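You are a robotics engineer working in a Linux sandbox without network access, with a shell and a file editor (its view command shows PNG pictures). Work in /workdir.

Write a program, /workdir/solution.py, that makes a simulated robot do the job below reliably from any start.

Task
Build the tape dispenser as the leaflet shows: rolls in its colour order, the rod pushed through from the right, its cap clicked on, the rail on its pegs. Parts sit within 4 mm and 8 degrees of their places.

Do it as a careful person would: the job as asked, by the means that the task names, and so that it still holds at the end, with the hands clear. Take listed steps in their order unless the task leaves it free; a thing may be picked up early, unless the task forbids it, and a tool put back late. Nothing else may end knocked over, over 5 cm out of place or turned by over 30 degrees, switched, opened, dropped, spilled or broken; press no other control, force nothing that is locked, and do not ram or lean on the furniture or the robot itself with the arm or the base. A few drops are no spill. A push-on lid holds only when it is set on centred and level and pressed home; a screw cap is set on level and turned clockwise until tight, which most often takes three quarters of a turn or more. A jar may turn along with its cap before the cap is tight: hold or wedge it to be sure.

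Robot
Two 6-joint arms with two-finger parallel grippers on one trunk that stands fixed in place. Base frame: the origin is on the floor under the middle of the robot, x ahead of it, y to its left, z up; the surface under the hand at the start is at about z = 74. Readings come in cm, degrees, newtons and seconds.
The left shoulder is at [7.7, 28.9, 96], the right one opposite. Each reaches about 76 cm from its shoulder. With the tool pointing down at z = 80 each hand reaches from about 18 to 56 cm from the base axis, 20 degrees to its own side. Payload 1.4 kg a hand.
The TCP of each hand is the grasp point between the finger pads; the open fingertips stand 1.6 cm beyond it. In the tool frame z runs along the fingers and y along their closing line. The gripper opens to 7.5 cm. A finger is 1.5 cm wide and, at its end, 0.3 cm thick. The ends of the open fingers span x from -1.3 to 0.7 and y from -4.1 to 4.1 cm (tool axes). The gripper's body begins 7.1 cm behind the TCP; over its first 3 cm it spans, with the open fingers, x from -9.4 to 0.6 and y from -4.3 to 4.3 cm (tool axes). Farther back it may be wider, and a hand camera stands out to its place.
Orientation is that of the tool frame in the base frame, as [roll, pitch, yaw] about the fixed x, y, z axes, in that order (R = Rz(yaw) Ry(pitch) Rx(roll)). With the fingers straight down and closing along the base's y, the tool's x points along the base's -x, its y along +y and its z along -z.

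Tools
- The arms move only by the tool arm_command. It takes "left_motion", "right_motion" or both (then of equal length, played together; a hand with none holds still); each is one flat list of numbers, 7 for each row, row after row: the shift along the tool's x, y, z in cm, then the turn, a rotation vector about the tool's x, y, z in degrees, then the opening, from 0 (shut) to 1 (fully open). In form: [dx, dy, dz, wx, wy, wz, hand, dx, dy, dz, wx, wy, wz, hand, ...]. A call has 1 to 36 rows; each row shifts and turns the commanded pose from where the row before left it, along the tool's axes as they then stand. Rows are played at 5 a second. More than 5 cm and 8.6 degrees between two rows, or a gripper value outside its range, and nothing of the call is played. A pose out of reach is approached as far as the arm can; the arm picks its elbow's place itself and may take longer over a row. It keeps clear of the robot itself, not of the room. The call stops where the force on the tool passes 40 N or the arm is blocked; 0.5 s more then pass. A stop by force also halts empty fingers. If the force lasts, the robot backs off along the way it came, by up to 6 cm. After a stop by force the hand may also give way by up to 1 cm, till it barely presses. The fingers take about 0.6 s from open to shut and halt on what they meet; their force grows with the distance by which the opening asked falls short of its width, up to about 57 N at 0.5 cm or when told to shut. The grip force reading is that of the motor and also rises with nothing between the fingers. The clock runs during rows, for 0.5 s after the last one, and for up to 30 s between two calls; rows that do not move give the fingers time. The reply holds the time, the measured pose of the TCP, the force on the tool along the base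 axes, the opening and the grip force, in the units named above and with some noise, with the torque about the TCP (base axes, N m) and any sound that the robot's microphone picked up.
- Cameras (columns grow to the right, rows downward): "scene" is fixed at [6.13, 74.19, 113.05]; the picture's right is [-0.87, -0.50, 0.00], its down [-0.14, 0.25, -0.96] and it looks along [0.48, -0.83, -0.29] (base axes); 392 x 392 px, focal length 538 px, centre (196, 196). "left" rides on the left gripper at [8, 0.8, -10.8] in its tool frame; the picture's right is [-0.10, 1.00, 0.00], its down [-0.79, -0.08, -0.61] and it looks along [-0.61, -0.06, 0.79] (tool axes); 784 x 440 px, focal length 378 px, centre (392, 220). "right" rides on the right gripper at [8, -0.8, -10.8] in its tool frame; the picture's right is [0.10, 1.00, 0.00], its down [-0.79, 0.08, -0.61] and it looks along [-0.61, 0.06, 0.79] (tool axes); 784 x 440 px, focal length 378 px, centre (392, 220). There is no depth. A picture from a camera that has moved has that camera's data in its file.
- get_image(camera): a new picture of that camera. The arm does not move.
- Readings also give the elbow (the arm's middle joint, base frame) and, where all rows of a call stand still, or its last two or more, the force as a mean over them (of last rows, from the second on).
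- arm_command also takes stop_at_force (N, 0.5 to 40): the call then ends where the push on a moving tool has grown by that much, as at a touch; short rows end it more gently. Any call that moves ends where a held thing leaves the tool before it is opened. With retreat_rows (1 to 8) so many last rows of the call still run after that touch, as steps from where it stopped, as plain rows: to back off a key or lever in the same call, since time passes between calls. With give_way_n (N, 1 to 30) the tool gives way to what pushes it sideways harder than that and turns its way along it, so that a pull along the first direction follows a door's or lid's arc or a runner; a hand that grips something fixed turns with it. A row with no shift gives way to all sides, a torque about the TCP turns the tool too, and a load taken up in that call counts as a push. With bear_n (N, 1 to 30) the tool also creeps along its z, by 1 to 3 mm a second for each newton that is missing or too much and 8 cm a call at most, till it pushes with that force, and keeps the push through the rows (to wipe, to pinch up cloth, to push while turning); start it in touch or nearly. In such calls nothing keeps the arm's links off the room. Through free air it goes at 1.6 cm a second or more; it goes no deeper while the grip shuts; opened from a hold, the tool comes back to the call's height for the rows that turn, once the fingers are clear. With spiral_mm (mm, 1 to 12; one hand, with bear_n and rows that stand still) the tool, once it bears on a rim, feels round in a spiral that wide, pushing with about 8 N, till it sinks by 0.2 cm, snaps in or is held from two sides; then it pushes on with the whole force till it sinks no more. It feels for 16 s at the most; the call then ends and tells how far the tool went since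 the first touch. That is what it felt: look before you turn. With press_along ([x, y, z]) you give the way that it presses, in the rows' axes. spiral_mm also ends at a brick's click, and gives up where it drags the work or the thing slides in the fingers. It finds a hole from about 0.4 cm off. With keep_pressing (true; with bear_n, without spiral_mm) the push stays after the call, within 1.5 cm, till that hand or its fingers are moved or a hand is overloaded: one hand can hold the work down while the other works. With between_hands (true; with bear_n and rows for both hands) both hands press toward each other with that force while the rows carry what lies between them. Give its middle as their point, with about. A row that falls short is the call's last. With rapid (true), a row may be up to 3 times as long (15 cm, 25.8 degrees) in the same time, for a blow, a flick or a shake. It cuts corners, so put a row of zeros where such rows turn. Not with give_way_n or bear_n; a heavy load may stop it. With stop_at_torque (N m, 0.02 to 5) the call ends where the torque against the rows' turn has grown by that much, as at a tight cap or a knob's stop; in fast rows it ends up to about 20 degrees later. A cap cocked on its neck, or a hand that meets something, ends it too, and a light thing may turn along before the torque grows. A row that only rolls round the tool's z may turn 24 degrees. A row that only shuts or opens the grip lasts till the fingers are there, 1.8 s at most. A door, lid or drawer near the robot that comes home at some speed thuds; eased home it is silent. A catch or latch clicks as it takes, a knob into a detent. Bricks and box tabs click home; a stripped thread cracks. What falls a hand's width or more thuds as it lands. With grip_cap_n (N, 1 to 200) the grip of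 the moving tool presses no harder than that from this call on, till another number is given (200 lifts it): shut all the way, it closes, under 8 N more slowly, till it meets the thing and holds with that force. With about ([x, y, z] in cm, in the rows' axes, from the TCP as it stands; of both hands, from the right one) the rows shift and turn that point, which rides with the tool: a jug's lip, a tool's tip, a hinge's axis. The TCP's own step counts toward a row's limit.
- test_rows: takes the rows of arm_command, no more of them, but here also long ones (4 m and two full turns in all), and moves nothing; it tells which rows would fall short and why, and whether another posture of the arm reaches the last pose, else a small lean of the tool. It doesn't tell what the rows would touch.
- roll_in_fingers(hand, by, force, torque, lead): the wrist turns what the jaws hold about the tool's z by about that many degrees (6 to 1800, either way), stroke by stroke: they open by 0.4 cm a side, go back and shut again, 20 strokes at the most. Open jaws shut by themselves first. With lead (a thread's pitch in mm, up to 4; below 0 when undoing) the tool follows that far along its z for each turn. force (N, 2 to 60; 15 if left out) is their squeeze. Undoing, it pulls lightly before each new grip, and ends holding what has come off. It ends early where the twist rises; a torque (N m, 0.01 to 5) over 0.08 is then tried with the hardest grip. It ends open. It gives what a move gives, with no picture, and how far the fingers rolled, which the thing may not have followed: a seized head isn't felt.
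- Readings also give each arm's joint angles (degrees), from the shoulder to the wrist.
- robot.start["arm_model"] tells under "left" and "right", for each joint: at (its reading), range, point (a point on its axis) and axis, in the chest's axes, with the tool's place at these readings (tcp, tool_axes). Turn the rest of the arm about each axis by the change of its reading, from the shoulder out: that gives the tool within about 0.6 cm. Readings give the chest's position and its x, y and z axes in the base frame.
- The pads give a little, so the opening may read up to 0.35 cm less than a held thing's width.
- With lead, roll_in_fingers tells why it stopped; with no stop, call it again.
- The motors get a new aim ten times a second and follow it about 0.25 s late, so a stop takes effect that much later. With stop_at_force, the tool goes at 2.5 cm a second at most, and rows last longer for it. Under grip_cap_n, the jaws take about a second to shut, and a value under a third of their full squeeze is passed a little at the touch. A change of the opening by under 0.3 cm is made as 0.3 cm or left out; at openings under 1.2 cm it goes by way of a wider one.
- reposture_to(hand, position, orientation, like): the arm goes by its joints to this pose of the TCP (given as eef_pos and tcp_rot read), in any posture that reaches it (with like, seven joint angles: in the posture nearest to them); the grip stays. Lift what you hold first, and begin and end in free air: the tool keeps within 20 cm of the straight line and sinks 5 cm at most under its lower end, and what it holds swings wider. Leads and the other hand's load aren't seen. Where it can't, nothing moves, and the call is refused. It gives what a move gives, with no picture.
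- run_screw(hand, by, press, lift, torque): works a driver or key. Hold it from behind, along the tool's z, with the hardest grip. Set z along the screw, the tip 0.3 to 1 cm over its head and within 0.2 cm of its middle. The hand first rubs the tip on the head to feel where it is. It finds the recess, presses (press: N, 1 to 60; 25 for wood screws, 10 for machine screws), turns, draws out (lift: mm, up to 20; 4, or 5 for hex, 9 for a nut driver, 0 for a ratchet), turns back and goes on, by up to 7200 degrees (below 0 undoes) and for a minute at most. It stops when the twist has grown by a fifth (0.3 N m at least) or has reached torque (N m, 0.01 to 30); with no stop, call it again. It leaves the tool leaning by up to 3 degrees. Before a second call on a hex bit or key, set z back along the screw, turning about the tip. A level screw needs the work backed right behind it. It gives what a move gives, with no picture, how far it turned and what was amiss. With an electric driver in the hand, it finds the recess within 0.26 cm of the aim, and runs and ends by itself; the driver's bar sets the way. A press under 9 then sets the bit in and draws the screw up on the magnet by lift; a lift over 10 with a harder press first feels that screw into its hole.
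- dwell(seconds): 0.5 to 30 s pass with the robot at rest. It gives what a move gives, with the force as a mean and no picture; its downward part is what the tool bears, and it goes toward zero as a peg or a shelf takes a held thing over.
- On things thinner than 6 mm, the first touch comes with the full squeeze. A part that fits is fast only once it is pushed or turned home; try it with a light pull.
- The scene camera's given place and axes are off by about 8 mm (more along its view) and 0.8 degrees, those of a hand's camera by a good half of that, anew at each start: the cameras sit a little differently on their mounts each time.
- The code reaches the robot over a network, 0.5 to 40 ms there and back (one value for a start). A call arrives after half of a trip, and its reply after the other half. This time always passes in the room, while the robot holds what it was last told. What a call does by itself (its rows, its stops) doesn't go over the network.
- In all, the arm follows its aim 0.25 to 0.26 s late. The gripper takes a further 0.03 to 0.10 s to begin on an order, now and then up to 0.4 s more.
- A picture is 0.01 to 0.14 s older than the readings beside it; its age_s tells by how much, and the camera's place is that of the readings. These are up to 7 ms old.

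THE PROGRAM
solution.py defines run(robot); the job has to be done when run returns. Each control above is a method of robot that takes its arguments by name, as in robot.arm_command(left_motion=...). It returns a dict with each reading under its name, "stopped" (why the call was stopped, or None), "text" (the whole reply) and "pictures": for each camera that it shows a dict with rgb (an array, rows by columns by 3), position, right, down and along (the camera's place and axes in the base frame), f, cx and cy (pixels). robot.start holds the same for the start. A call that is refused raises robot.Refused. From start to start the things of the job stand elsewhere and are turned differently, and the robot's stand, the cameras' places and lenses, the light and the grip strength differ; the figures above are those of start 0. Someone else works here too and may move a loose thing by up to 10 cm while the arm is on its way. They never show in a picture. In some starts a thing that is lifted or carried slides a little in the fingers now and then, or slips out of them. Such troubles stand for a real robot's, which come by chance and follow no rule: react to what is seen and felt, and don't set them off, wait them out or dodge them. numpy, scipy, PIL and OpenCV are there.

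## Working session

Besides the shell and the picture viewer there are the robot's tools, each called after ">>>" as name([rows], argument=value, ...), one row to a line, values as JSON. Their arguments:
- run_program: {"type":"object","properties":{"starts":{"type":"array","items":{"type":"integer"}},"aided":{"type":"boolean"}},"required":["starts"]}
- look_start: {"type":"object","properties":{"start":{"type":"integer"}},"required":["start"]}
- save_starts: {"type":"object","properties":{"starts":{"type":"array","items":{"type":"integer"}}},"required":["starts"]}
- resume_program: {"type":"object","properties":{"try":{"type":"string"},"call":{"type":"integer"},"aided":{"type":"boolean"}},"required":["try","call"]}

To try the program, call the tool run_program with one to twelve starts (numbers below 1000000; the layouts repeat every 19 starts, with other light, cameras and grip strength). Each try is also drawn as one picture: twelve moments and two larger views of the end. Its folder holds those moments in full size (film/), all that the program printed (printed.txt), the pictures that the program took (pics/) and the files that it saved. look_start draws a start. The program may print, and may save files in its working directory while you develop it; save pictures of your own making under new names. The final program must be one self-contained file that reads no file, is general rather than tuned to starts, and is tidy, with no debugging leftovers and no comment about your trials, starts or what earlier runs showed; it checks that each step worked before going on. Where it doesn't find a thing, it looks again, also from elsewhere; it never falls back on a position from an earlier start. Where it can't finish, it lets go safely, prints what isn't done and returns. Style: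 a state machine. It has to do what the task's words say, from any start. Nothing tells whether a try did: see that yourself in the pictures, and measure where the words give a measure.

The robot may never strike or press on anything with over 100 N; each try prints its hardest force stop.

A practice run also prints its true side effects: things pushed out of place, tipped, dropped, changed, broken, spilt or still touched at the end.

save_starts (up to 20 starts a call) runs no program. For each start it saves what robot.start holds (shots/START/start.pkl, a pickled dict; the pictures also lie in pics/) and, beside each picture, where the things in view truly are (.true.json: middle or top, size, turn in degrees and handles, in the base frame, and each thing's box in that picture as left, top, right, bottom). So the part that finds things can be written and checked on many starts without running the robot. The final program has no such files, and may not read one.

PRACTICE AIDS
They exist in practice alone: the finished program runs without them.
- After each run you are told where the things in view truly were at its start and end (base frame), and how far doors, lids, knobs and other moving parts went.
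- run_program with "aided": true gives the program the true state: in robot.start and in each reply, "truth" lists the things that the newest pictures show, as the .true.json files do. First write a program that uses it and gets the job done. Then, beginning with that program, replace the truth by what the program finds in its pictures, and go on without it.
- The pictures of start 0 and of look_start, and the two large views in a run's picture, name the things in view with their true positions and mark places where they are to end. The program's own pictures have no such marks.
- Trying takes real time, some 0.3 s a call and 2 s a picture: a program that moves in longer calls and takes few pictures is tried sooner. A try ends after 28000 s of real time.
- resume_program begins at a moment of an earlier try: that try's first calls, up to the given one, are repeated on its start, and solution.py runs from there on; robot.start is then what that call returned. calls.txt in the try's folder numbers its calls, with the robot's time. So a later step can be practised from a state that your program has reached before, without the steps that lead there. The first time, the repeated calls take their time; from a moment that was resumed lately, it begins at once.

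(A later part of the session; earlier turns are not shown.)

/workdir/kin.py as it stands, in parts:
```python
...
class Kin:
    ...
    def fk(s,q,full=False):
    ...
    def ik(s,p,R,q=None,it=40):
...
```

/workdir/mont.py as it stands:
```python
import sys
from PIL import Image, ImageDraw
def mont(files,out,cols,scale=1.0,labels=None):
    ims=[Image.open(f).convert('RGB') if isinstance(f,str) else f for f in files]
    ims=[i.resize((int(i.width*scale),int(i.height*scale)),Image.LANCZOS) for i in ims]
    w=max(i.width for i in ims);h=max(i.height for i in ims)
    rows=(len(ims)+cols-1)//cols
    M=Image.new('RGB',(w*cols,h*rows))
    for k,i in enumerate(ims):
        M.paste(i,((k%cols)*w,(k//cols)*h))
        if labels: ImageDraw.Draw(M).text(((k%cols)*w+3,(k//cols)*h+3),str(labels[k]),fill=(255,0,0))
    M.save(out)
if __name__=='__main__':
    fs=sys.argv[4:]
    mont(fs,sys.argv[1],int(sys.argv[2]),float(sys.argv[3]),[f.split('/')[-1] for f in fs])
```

```bash
cd /workdir; cat > lib1.py <<'E'
import pickle, time
np.set_printoptions(precision=2,suppress=True,linewidth=160)
def rpy(a): return Rot.from_euler('xyz',a,degrees=True).as_matrix()
def Rz(a): return Rot.from_euler('z',a,degrees=True).as_matrix()
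def Ry(a): return Rot.from_euler('y',a,degrees=True).as_matrix()
def Rx(a): return Rot.from_euler('x',a,degrees=True).as_matrix()
DOWN=np.diag([-1.,1,-1])
LOG=[]
class Arm:
    def __init__(s,robot,name):
        s.robot=robot;s.name=name;s.K=Kin(robot.start,name);s.upd(robot.start);s.cp=s.p.copy();s.cR=s.R.copy();s.op=robot.start[name+'_gripper_width']/7.5
    def upd(s,r):
        s.r=r;s.p=np.array(r[s.name+'_eef_pos']);s.R=rpy(r[s.name+'_tcp_rot']);s.q=np.array(r[s.name+'_joint angles'])[J]
    def rows(s,p,R,op,step=2.5,ang=6,n=None):
        p=np.array(p,float)
        d=p-s.cp;w=Rot.from_matrix(s.cR.T@R).as_rotvec()
        if n is None: n=int(max(1,np.ceil(np.linalg.norm(d)/step),np.ceil(np.degrees(np.linalg.norm(w))/ang)))
        out=[];Rc=s.cR.copy();dR=Rot.from_rotvec(w/n).as_matrix()
        for i in range(n):
            out.append(list(Rc.T@d/n)+list(np.degrees(w/n))+[op]);Rc=Rc@dR
        s.cp=p;s.cR=R;s.op=op
        return out
    def play(s,rows,v=True,**kw):
        for i in range(0,len(rows),36):
            r=s.robot.arm_command(**{s.name+'_motion':[float(x) for q in rows[i:i+36] for x in q]},**kw)
        s.upd(r)
        LOG.append(dict(kind='move',hand=s.name,cp=s.cp.copy(),cR=s.cR.copy(),r={k:v for k,v in r.items() if k!='pictures'}))
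        if v: print(s.name,'cmd',s.cp,'err',s.p-s.cp,np.degrees(Rot.from_matrix(s.R@s.cR.T).as_rotvec()),'F',r[s.name+'_wrist_force'],'w',r[s.name+'_gripper_width'],r[s.name+'_grip_force'],r['stopped'])
        extra=[l for l in r['text'].split('\n') if not l.startswith(('time','left','right','chest'))]
        if extra: print('   ',extra)
        return r
    def go(s,p,R=None,op=None,step=2.5,ang=6,still=0,**kw):
        R=s.cR if R is None else R;op=s.op if op is None else op
        return s.play(s.rows(p,R,op,step,ang)+[[0]*6+[op]]*still,**kw)
    def jgo(s,p,R,op=None):
        op=s.op if op is None else op
        q0,_=s.K.ik(s.cp,s.cR,s.q);q1,e=s.K.ik(np.array(p,float),R,q0,100)
        if e>0.05 or q1[2]<15: print('unreachable',p,e,q1);return None
        n=int(max(2,abs(q1-q0).max()/4))
        rows=[]
        for i in range(1,n+1):
            pp,RR=s.K.fk(q0+(q1-q0)*i/n)
            rows+=s.rows(pp,RR,op,4,8)
        return s.play(rows)
    def pic(s,tag=''):
        r=s.robot.get_image(camera=s.name)
        LOG.append(dict(kind='pic',tag=tag,hand=s.name,pic=r['pictures'][s.name],truth=r.get('truth'),p=s.p.copy(),R=s.R.copy(),q=s.q.copy(),w=s.r[s.name+'_gripper_width']))
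        return r['pictures'][s.name]
    def view(s,target,yaw,pitch,dist,up=17,tag=''):
        R=Rz(yaw)@Ry(-pitch)@DOWN
        a=np.radians(37.5-up)
        cam=np.array(target)-R@np.array([-np.sin(a),0,np.cos(a)])*dist
        p=cam-R@np.array([8,0,-10.8])
        if s.jgo(p,R) is not None: s.pic(tag)
def save(): pickle.dump(LOG,open('log.pkl','wb'))
E
cat > e1.py <<'E'
def run(robot):
    L=Arm(robot,'left');R=Arm(robot,'right')
    R.jgo([30,-32,100],DOWN)
    c=[38.6,6,77.5]
    for yaw,pitch,d in [(0,0,26),(0,0,20),(0,-15,20),(0,20,20),(0,35,22),(-45,0,22),(-90,0,22),(-90,25,22),(-120,0,22),(40,0,24)]:
        L.view(c,yaw,pitch,d,tag='base')
    for yaw,pitch,d in [(0,0,17),(0,-15,17),(-90,0,17)]:
        L.view([38.6,12,77.5],yaw,pitch,d,tag='base')
    L.jgo([35,20,92],DOWN)
    for yaw,pitch,d in [(0,0,20),(50,10,20),(90,20,22)]:
        L.view([41.3,27,80],yaw,pitch,d,tag='div')
    L.jgo([35,25,92],DOWN)
    for yaw,pitch,d in [(0,0,17),(70,20,17)]:
        L.view([28.3,27,76.2],yaw,pitch,d,tag='cap')
    L.jgo([30,25,92],DOWN)
    for yaw,pitch,d in [(0,0,20),(-60,10,20)]:
        L.view([23,17.5,77],yaw,pitch,d,tag='rail')
    L.jgo([30,25,92],DOWN)
    for yaw,pitch,d in [(0,0,22),(-70,20,20)]:
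        R.view([27.8,-22,77],yaw,pitch,d,tag='roll')
    for yaw,pitch,d in [(0,0,20),(0,30,20),(60,10,20)]:
        R.view([45.7,-22,76],yaw,pitch,d,tag='rod')
    R.jgo([35,-20,92],DOWN)
    for op in (1,0.7,0.4,0.1,0):
        R.go(R.cp,op=op,still=3);R.pic('fing')
        L.go(L.cp,op=op,still=3);L.pic('fing')
    for d in [(0.1,0,0)]*6+[(-0.1,0,0)]*10+[(0,0.1,0)]*6+[(0,-0.1,0)]*10+[(0,0,0.1)]*6+[(0,0,-0.1)]*10:
        R.go(R.cp+d)
    save()
E
cat kin.py lib1.py e1.py > solution.py
```

```text
(no output)
```

>>> run_program(starts=[11], aided=true)

```text
start 11: the program crashed; ended at 0 s after 1 calls; force stops 0; side effects: none; picture: runs/004_start11/film.png
truly, at the start (base frame, cm): dispenser base middle [38.6, 6.0, 76.8], turned -90.0 degrees; divider middle [41.3, 43.0, 78.5], turned -90.0 degrees; divider middle [41.3, 39.0, 78.5], turned -90.0 degrees; divider middle [41.3, 35.0, 78.5], turned -90.0 degrees; divider middle [41.3, 31.0, 78.5], turned -90.0 degrees; divider middle [41.3, 27.0, 78.5], turned -90.0 degrees; divider middle [41.3, 23.0, 78.5], turned -90.0 degrees; washi tape middle [27.7, -22.7, 77.2], turned -180.0 degrees; washi tape middle [27.7, -33.9, 77.2], turned -180.0 degrees; washi tape middle [27.8, -11.5, 77.2], turned -180.0 degrees; washi tape middle [27.7, -28.3, 77.2], turned -180.0 degrees; washi tape middle [27.8, -17.1, 77.2], turned -180.0 degrees; dispenser rod middle [45.7, -22.2, 76.2], turned -91.0 degrees; front rail middle [23.0, 17.5, 76.3], turned -81.0 degrees; end cap middle [28.3, 27.0, 76.2], turned -90.0 degrees; blue project board middle [33.3, 4.5, 75.1], turned -90.0 degrees
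truly, at the end (base frame, cm): dispenser base middle [38.6, 6.0, 76.8], turned -90.0 degrees; divider middle [41.3, 43.0, 78.5], turned -90.0 degrees; divider middle [41.3, 39.0, 78.5], turned -90.0 degrees; divider middle [41.3, 35.0, 78.5], turned -90.0 degrees; divider middle [41.3, 31.0, 78.5], turned -90.0 degrees; divider middle [41.3, 27.0, 78.5], turned -90.0 degrees; divider middle [41.3, 23.0, 78.5], turned -90.0 degrees; washi tape middle [27.7, -22.7, 77.2], turned -180.0 degrees; washi tape middle [27.7, -33.9, 77.2], turned -180.0 degrees; washi tape middle [27.8, -11.5, 77.2], turned -180.0 degrees; washi tape middle [27.7, -28.3, 77.2], turned -180.0 degrees; washi tape middle [27.8, -17.1, 77.2], turned -180.0 degrees; dispenser rod middle [45.7, -22.2, 76.2], turned -91.0 degrees; front rail middle [23.0, 17.5, 76.3], turned -81.0 degrees; end cap middle [28.3, 27.0, 76.2], turned -90.0 degrees; blue project board middle [33.3, 4.5, 75.1], turned -90.0 degrees
Traceback (most recent call last):
  File "solution.py", line 97, in run
    R.jgo([30,-32,100],DOWN)
    ~~~~~^^^^^^^^^^^^^^^^^^^
  File "solution.py", line 83, in jgo
    return s.play(rows)
           ~~~~~~^^^^^^
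  File "solution.py", line 64, in play
    r=s.robot.arm_command(**{s.name+'_motion':[float(x) for q in rows[i:i+36] for x in q]},**kw)
Refused: 1.0013333333333334 is not a number from 0 to 1
```

```bash
cd /workdir; sed -i "s|s.op=robot.start\[name+'_gripper_width'\]/7.5|s.op=min(1,robot.start[name+'_gripper_width']/7.5)|" lib1.py; cat kin.py lib1.py e1.py > solution.py
```

```text
(no output)
```

>>> run_program(starts=[11], aided=true)

```text
start 11: the program ran to its end; ended at 140 s after 123 calls; force stops 0; side effects: none; picture: runs/005_start11/film.png
truly, at the start (base frame, cm): dispenser base middle [38.6, 6.0, 76.8], turned -90.0 degrees; divider middle [41.3, 43.0, 78.5], turned -90.0 degrees; divider middle [41.3, 39.0, 78.5], turned -90.0 degrees; divider middle [41.3, 35.0, 78.5], turned -90.0 degrees; divider middle [41.3, 31.0, 78.5], turned -90.0 degrees; divider middle [41.3, 27.0, 78.5], turned -90.0 degrees; divider middle [41.3, 23.0, 78.5], turned -90.0 degrees; washi tape middle [27.7, -22.7, 77.2], turned -180.0 degrees; washi tape middle [27.7, -33.9, 77.2], turned -180.0 degrees; washi tape middle [27.8, -11.5, 77.2], turned -180.0 degrees; washi tape middle [27.7, -28.3, 77.2], turned -180.0 degrees; washi tape middle [27.8, -17.1, 77.2], turned -180.0 degrees; dispenser rod middle [45.7, -22.2, 76.2], turned -91.0 degrees; front rail middle [23.0, 17.5, 76.3], turned -81.0 degrees; end cap middle [28.3, 27.0, 76.2], turned -90.0 degrees; blue project board middle [33.3, 4.5, 75.1], turned -90.0 degrees
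truly, at the end (base frame, cm): dispenser base middle [38.6, 6.0, 76.8], turned -90.0 degrees; divider middle [41.3, 43.0, 78.5], turned -90.0 degrees; divider middle [41.3, 39.0, 78.5], turned -90.0 degrees; divider middle [41.3, 35.0, 78.5], turned -90.0 degrees; divider middle [41.3, 31.0, 78.5], turned -90.0 degrees; divider middle [41.3, 27.0, 78.5], turned -90.0 degrees; divider middle [41.3, 23.0, 78.5], turned -90.0 degrees; washi tape middle [27.7, -22.7, 77.2], turned -180.0 degrees; washi tape middle [27.7, -33.9, 77.2], turned -180.0 degrees; washi tape middle [27.8, -11.5, 77.2], turned -180.0 degrees; washi tape middle [27.7, -28.3, 77.2], turned -180.0 degrees; washi tape middle [27.8, -17.1, 77.2], turned -180.0 degrees; dispenser rod middle [45.7, -22.2, 76.2], turned -91.0 degrees; front rail middle [23.0, 17.5, 76.3], turned -81.0 degrees; end cap middle [28.3, 27.0, 76.2], turned -90.0 degrees; blue project board middle [33.3, 4.5, 75.1], turned -90.0 degrees
7  92. ] err [ 0.07  0.16 -0.13] [0.2 0.3 0.3] F [3.0, 0.6, 0.4] w 0.0 38.4 None
right cmd [ 34.6 -19.8  92. ] err [ 0.08  0.22 -0.12] [0.2 0.3 0.2] F [3.1, 0.8, -0.6] w 0.0 38.6 None
right cmd [ 34.6 -19.9  92. ] err [ 0.08  0.26 -0.12] [0.2 0.3 0.1] F [4.0, 2.5, -0.2] w 0.0 37.6 None
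right cmd [ 34.6 -20.   92. ] err [ 0.09  0.33 -0.12] [ 0.2  0.3 -0. ] F [3.0, 1.8, 0.7] w 0.0 38.7 None
right cmd [ 34.6 -20.1  92. ] err [ 0.09  0.3  -0.14] [ 0.2  0.3 -0.1] F [3.2, 2.7, 0.3] w 0.0 38.4 None
right cmd [ 34.6 -20.2  92. ] err [ 0.09  0.39 -0.12] [ 0.2  0.3 -0.1] F [3.1, 2.6, 0.4] w 0.0 38.6 None
right cmd [ 34.6 -20.3  92. ] err [ 0.08  0.33 -0.1 ] [ 0.2  0.3 -0.2] F [4.0, 1.4, 0.5] w 0.0 38.8 None
right cmd [ 34.6 -20.4  92. ] err [ 0.08  0.43 -0.11] [ 0.2  0.3 -0.2] F [3.8, 1.8, 1.5] w 0.0 38.3 None
right cmd [ 34.6 -20.4  92.1] err [ 0.08  0.42 -0.21] [ 0.2  0.3 -0.2] F [3.8, 1.7, 1.0] w 0.0 38.8 None
right cmd [ 34.6 -20.4  92.2] err [ 0.07  0.42 -0.3 ] [ 0.2  0.3 -0.2] F [3.1, 0.9, 0.2] w 0.0 38.7 None
right cmd [ 34.6 -20.4  92.3] err [ 0.05  0.41 -0.37] [ 0.2  0.3 -0.2] F [2.8, 1.2, -0.1] w 0.0 38.8 None
right cmd [ 34.6 -20.4  92.4] err [-0.01  0.4  -0.44] [ 0.2  0.4 -0.2] F [0.7, 1.1, -2.0] w 0.0 38.3 None
right cmd [ 34.6 -20.4  92.5] err [-0.02  0.39 -0.43] [ 0.2  0.3 -0.2] F [1.8, 1.3, -1.1] w 0.0 38.8 None
right cmd [ 34.6 -20.4  92.6] err [-0.21  0.32 -0.47] [ 0.1  0.7 -0.2] F [-0.8, 0.5, -0.9] w 0.0 38.8 None
right cmd [ 34.6 -20.4  92.5] err [-0.2   0.32 -0.35] [ 0.1  0.6 -0.2] F [1.3, 1.6, -1.0] w 0.0 38.5 None
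right cmd [ 34.6 -20.4  92.4] err [-0.19  0.32 -0.27] [ 0.1  0.6 -0.2] F [2.5, 1.9, 0.2] w 0.0 38.7 None
right cmd [ 34.6 -20.4  92.3] err [-0.19  0.32 -0.17] [ 0.1  0.6 -0.2] F [3.3, 1.3, 1.0] w 0.0 38.6 None
right cmd [ 34.6 -20.4  92.2] err [-0.18  0.32 -0.07] [ 0.1  0.6 -0.2] F [3.0, 1.7, 0.0] w 0.0 38.7 None
right cmd [ 34.6 -20.4  92.1] err [-0.12  0.35  0.02] [ 0.1  0.5 -0.2] F [-0.7, 1.5, 0.2] w 0.0 38.4 None
right cmd [ 34.6 -20.4  92. ] err [-0.13  0.34  0.08] [ 0.2  0.4 -0.2] F [5.7, 2.1, 1.9] w 0.0 38.8 None
right cmd [ 34.6 -20.4  91.9] err [-0.12  0.35  0.17] [ 0.1  0.4 -0.2] F [2.2, 0.7, 0.9] w 0.0 38.6 None
right cmd [ 34.6 -20.4  91.8] err [-0.15  0.34  0.1 ] [ 0.2  0.4 -0.2] F [3.4, 2.2, 2.0] w 0.0 38.9 None
right cmd [ 34.6 -20.4  91.7] err [-0.1   0.36  0.18] [ 0.2  0.2 -0.2] F [2.4, 1.2, 1.1] w 0.0 38.5 None
right cmd [ 34.6 -20.4  91.6] err [-0.13  0.32  0.16] [ 0.2  0.3 -0.2] F [-0.8, 0.4, 0.6] w 0.0 38.1 None
```

```bash
cd /workdir; grep -v "^right cmd \[ 3[45]" runs/005_start11/printed.txt | cut -c1-130 | head -50; python3 - <<'E'
import pickle
from PIL import Image
from mont import mont
L=[l for l in pickle.load(open('runs/005_start11/log.pkl','rb')) if l['kind']=='pic']
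print([(i,l['tag']) for i,l in enumerate(L)])
B=[(i,l) for i,l in enumerate(L) if l['tag']=='base']
mont([Image.fromarray(l['pic']['rgb'][:300]) for i,l in B],'v/a.png',2,1,[i for i,l in B])
print(L[0]['truth'][0])
E
```

```text
right cmd [ 30. -32. 100.] err [0.48 0.01 0.04] [-0.9 -0.2 -0.4] F [4.4, 0.8, 2.8] w 7.51 0.1 None
left cmd [37.49  6.   91.05] err [-0.43  0.43  0.42] [-0.2  0.2 -0.2] F [-2.8, 3.3, -0.1] w 7.51 0.0 None
left cmd [39.6   6.   85.43] err [-0.13 -0.34  0.88] [-0.9  -0.8  -0.01] F [0.4, -0.7, 3.6] w 7.51 0.2 None
unreachable [41.62  6.   84.91] 3.703458091056092 [28.51 70.42 27.99 88.   82.9  27.69]
left cmd [36.82  6.   85.3 ] err [ 0.01  0.12 -0.38] [0.38 1.   0.03] F [4.7, -3.3, 0.2] w 7.51 0.1 None
left cmd [33.22  6.   85.7 ] err [-0.03  0.07 -0.29] [ 0.33  0.7  -0.07] F [4.1, -3.1, 0.5] w 7.51 0.1 None
left cmd [38.81  5.79 87.31] err [ 0.02 -0.12  0.23] [-0.21 -0.64  0.3 ] F [-2.4, 0.9, -0.2] w 7.51 0.1 None
left cmd [38.6   5.7  87.31] err [ 0.16  0.35 -0.55] [0.9  0.7  0.61] F [4.9, -4.0, -0.7] w 7.51 0.0 None
left cmd [38.6   9.88 86.51] err [-0.18 -0.06 -0.4 ] [1.1  0.37 0.23] F [5.0, -2.9, 0.6] w 7.51 0.1 None
left cmd [38.45  5.74 87.31] err [-0.06  0.08  0.19] [-0.84  0.13  0.8 ] F [-5.0, 5.2, -1.5] w 7.51 0.0 None
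left cmd [38.29  5.74 89.18] err [-0.31 -0.14 -0.05] [-0.06  0.08 -0.8 ] F [-5.2, 2.9, -1.6] w 7.51 0.0 None
left cmd [40.65 12.   82.62] err [ 0.18 -0.31  0.61] [-0.3 -0.8  0.1] F [1.8, -2.5, 2.3] w 7.51 0.0 None
left cmd [41.9  12.   81.92] err [ 0.04 -0.14  0.2 ] [ 0.1  -0.9  -0.23] F [-9.3, 3.9, -0.4] w 7.51 0.1 None
left cmd [38.6   9.95 82.62] err [-0.04  0.09 -0.55] [0.29 1.   0.6 ] F [5.0, -4.6, -1.2] w 7.51 0.0 None
left cmd [35. 20. 92.] err [ 0.36 -0.23 -0.42] [-0.1  0.  -1. ] F [6.4, -1.7, 0.0] w 7.51 0.0 None
left cmd [42.3  27.   87.93] err [-0.19 -0.27  0.24] [ 0.2  0.2 -0.1] F [-9.5, 1.0, -1.0] w 7.51 0.1 None
left cmd [41.04 26.7  87.99] err [-0.01 -0.31 -0.4 ] [-0.5   0.95 -1.23] F [-0.3, -0.3, -0.4] w 7.51 0.0 None
left cmd [41.3  23.92 89.32] err [-0.03 -0.02  0.08] [-0.6  -0.47 -0.57] F [-3.6, 1.4, -1.5] w 7.51 0.1 None
left cmd [35. 25. 92.] err [ 0.17 -0.11 -0.21] [ 0.5  0.3 -0.1] F [5.3, -2.3, -0.2] w 7.51 0.1 None
left cmd [30.35 27.   81.32] err [ 0.04 -0.15 -0.03] [ 0.6  0.3 -0.1] F [4.1, -1.6, -0.4] w 7.51 0.1 None
left cmd [28.36 27.16 81.71] err [ 0.09 -0.07 -0.12] [-0.4   0.65 -0.53] F [2.1, 0.6, -0.1] w 7.51 0.1 None
left cmd [30. 25. 92.] err [ 0.01  0.04 -0.2 ] [ 0.3 -0.3 -0.1] F [-0.1, -2.4, -0.5] w 7.51 0.1 None
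left cmd [24.   17.5  84.93] err [0.34 0.01 0.23] [-0.  -0.2 -0.4] F [2.3, -0.6, 1.5] w 7.51 0.0 None
left cmd [22.8  17.84 84.99] err [0.19 0.25 0.02] [0.43 0.25 0.4 ] F [-0.1, 0.1, -0.2] w 7.51 0.0 None
left cmd [30. 25. 92.] err [ 0.04 -0.21 -0.34] [-0.5 -0.3 -0.9] F [1.2, -1.2, -0.9] w 7.51 0.1 None
right cmd [ 28.1  -22.    86.81] err [ 0.25 -0.11  0.3 ] [-0.1 -0.3  0.4] F [0.7, -0.8, 2.1] w 7.51 0.1 None
right cmd [ 27.19 -20.33  84.8 ] err [ 0.02  0.12 -0.02] [0.31 0.32 0.33] F [5.5, 0.5, -0.1] w 7.51 0.0 None
right cmd [ 46.7  -22.    83.93] err [-0.09  0.07  0.3 ] [-0.7 -0.6 -0.5] F [-10.2, -2.1, -0.1] w 7.51 0.0 None
right cmd [ 42.6  -22.    83.37] err [-0.08 -0.09 -0.16] [-0.   0.9  0.3] F [4.8, 0.8, -1.3] w 7.51 0.0 None
right cmd [ 45.5  -22.34  83.99] err [-0.17  0.03  0.22] [-0.43 -0.55 -0.22] F [-6.3, -0.9, -0.7] w 7.51 0.1 None
left cmd [30. 25. 92.] err [ 0.13 -0.18 -0.3 ] [-0.5 -0.4 -0.8] F [-1.8, 0.6, -1.6] w 7.51 0.0 None
left cmd [30. 25. 92.] err [ 0.14 -0.16 -0.29] [-0.5 -0.4 -0.7] F [-0.9, 0.4, -1.0] w 5.3 0.1 None
left cmd [30. 25. 92.] err [ 0.15 -0.16 -0.29] [-0.5 -0.4 -0.7] F [-2.0, 0.2, -0.3] w 2.99 0.0 None
left cmd [30. 25. 92.] err [ 0.18 -0.16 -0.29] [-0.5 -0.4 -0.6] F [-1.3, -0.5, -1.3] w 0.82 0.2 None
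left cmd [30. 25. 92.] err [ 0.17 -0.15 -0.27] [-0.4 -0.4 -0.6] F [-0.5, -0.9, -0.6] w 0.0 39.0 None
[(0, 'base'), (1, 'base'), (2, 'base'), (3, 'base'), (4, 'base'), (5, 'base'), (6, 'base'), (7, 'base'), (8, 'base'), (9, 'base'), (10, 'base'), (11, 'base'), (12, 'div'), (13, 'div'), (14, 'div'), (15, 'cap'), (16, 'cap'), (17, 'rail'), (18, 'rail'), (19, 'roll'), (20, 'roll'), (21, 'rod'), (22, 'rod'), (23, 'rod'), (24, 'fing'), (25, 'fing'), (26, 'fing'), (27, 'fing'), (28, 'fing'), (29, 'fing'), (30, 'fing'), (31, 'fing'), (32, 'fing'), (33, 'fing')]
{'name': 'dispenser base', 'centre': [38.6, 6.0, 76.8], 'size': [20.0, 9.6, 4.1], 'yaw': -90.0, 'tilt': 0, 'foot_top_z': [74.8, 78.9]}
```

View /workdir/v/a.png

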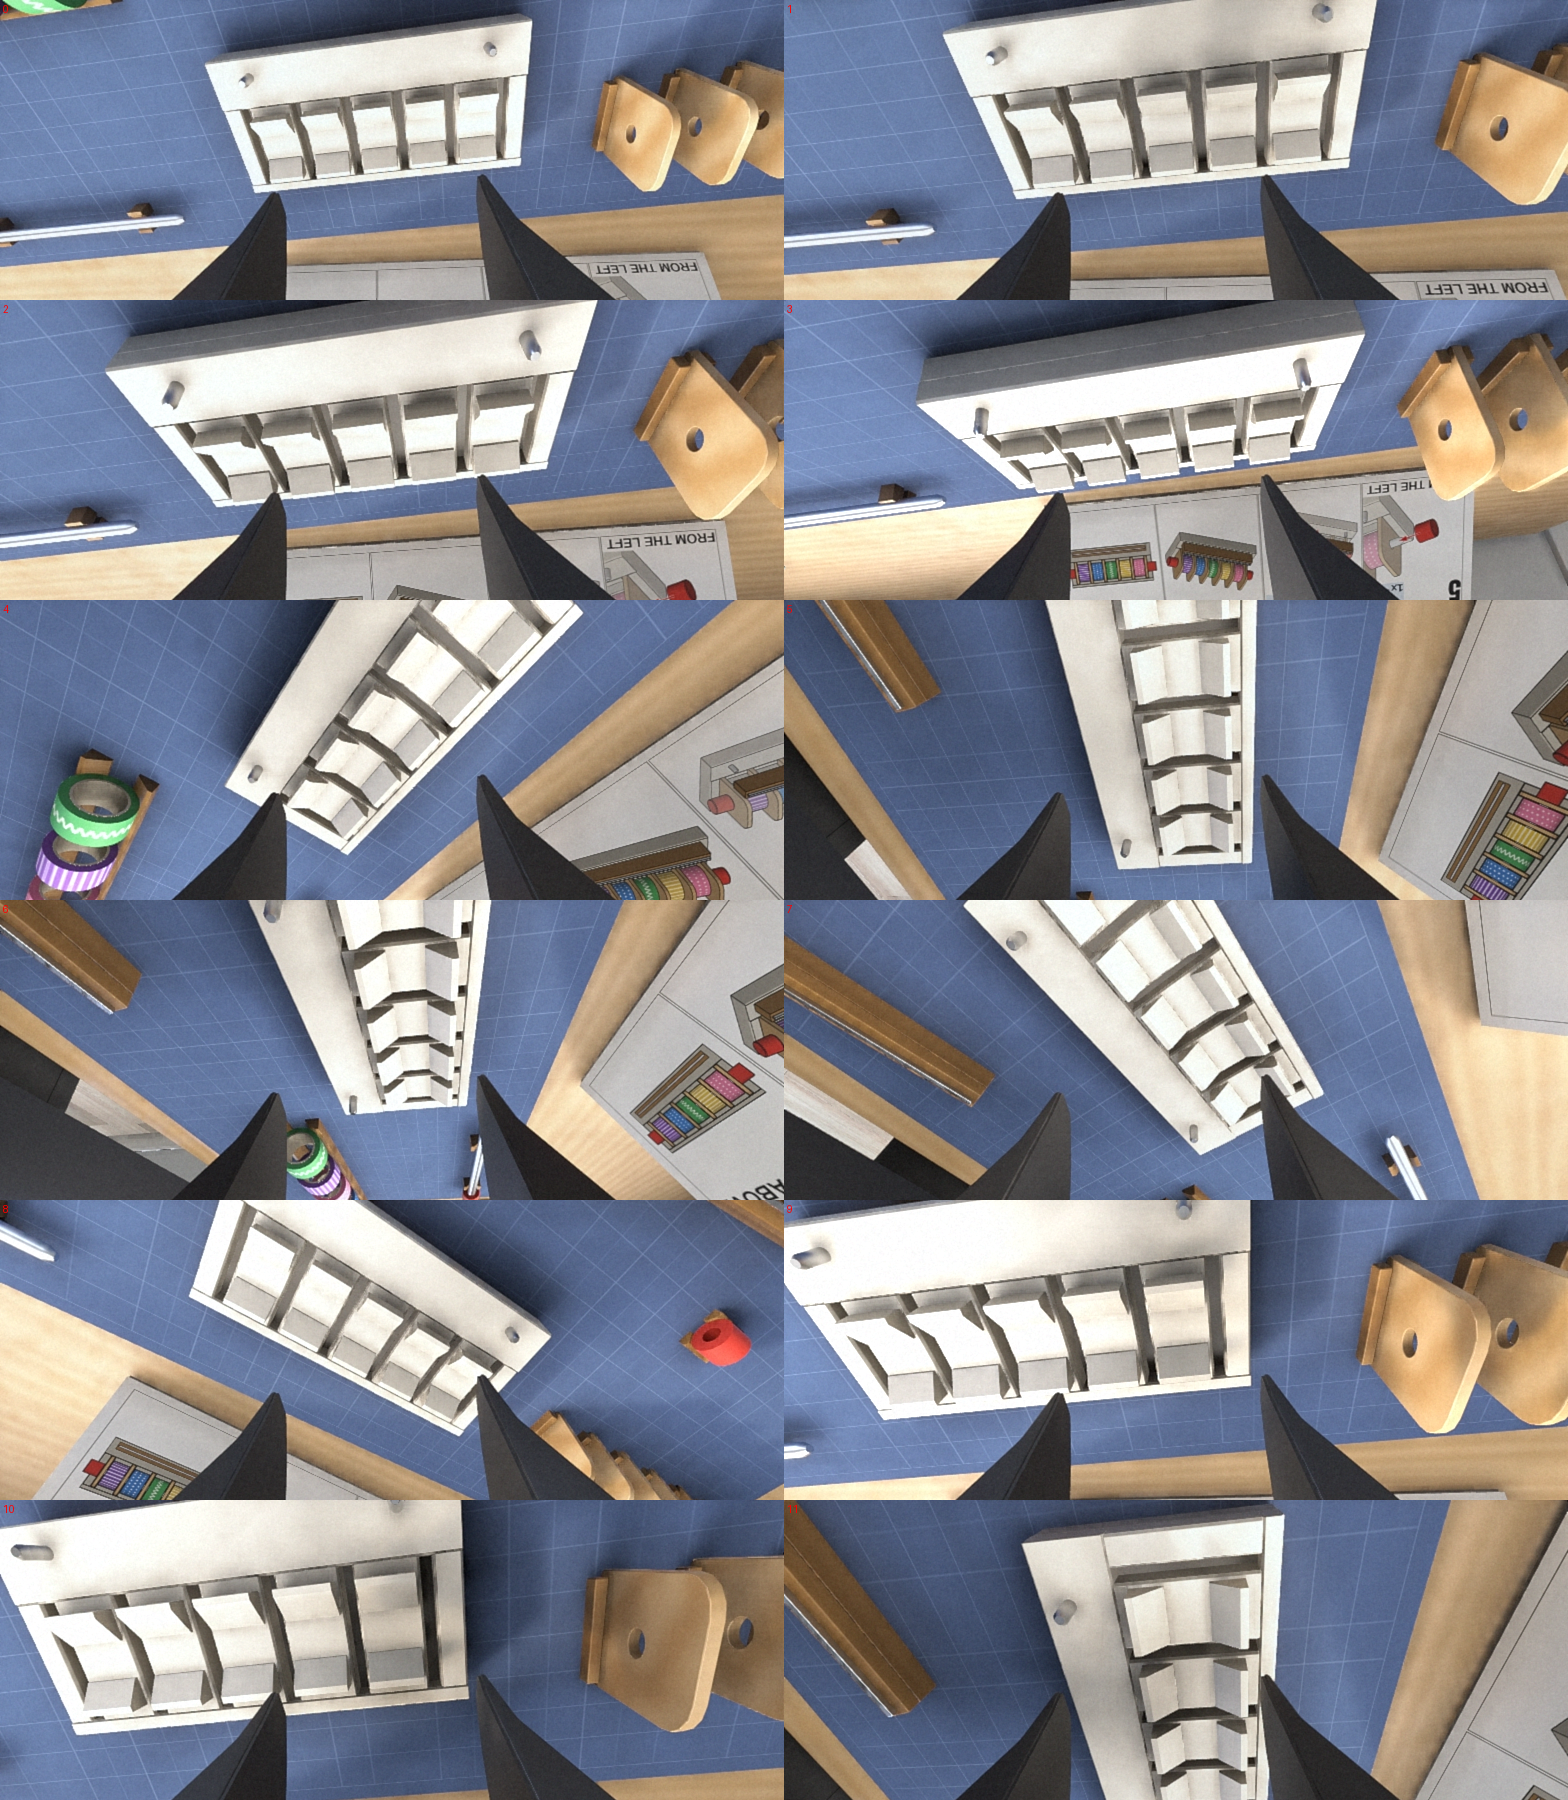

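```bash
cd /workdir; python3 - <<'E'
import pickle
from PIL import Image
from mont import mont
L=[l for l in pickle.load(open('runs/005_start11/log.pkl','rb')) if l['kind']=='pic']
B=[(i,l) for i,l in enumerate(L) if 12<=i<24]
mont([Image.fromarray(l['pic']['rgb'][:260]) for i,l in B],'v/a.png',2,1,[i for i,l in B])
ims=[Image.fromarray(L[10]['pic']['rgb']).crop((200,20,480,230)).resize((840,630),Image.BICUBIC),Image.fromarray(L[11]['pic']['rgb']).crop((230,0,510,210)).resize((840,630),Image.BICUBIC),
Image.fromarray(L[2]['pic']['rgb']).crop((330,0,610,210)).resize((840,630),Image.BICUBIC),Image.fromarray(L[6]['pic']['rgb']).crop((250,0,530,210)).resize((840,630),Image.BICUBIC)]
mont(ims,'v/b.png',2)
E
```

```text
(no output)
```

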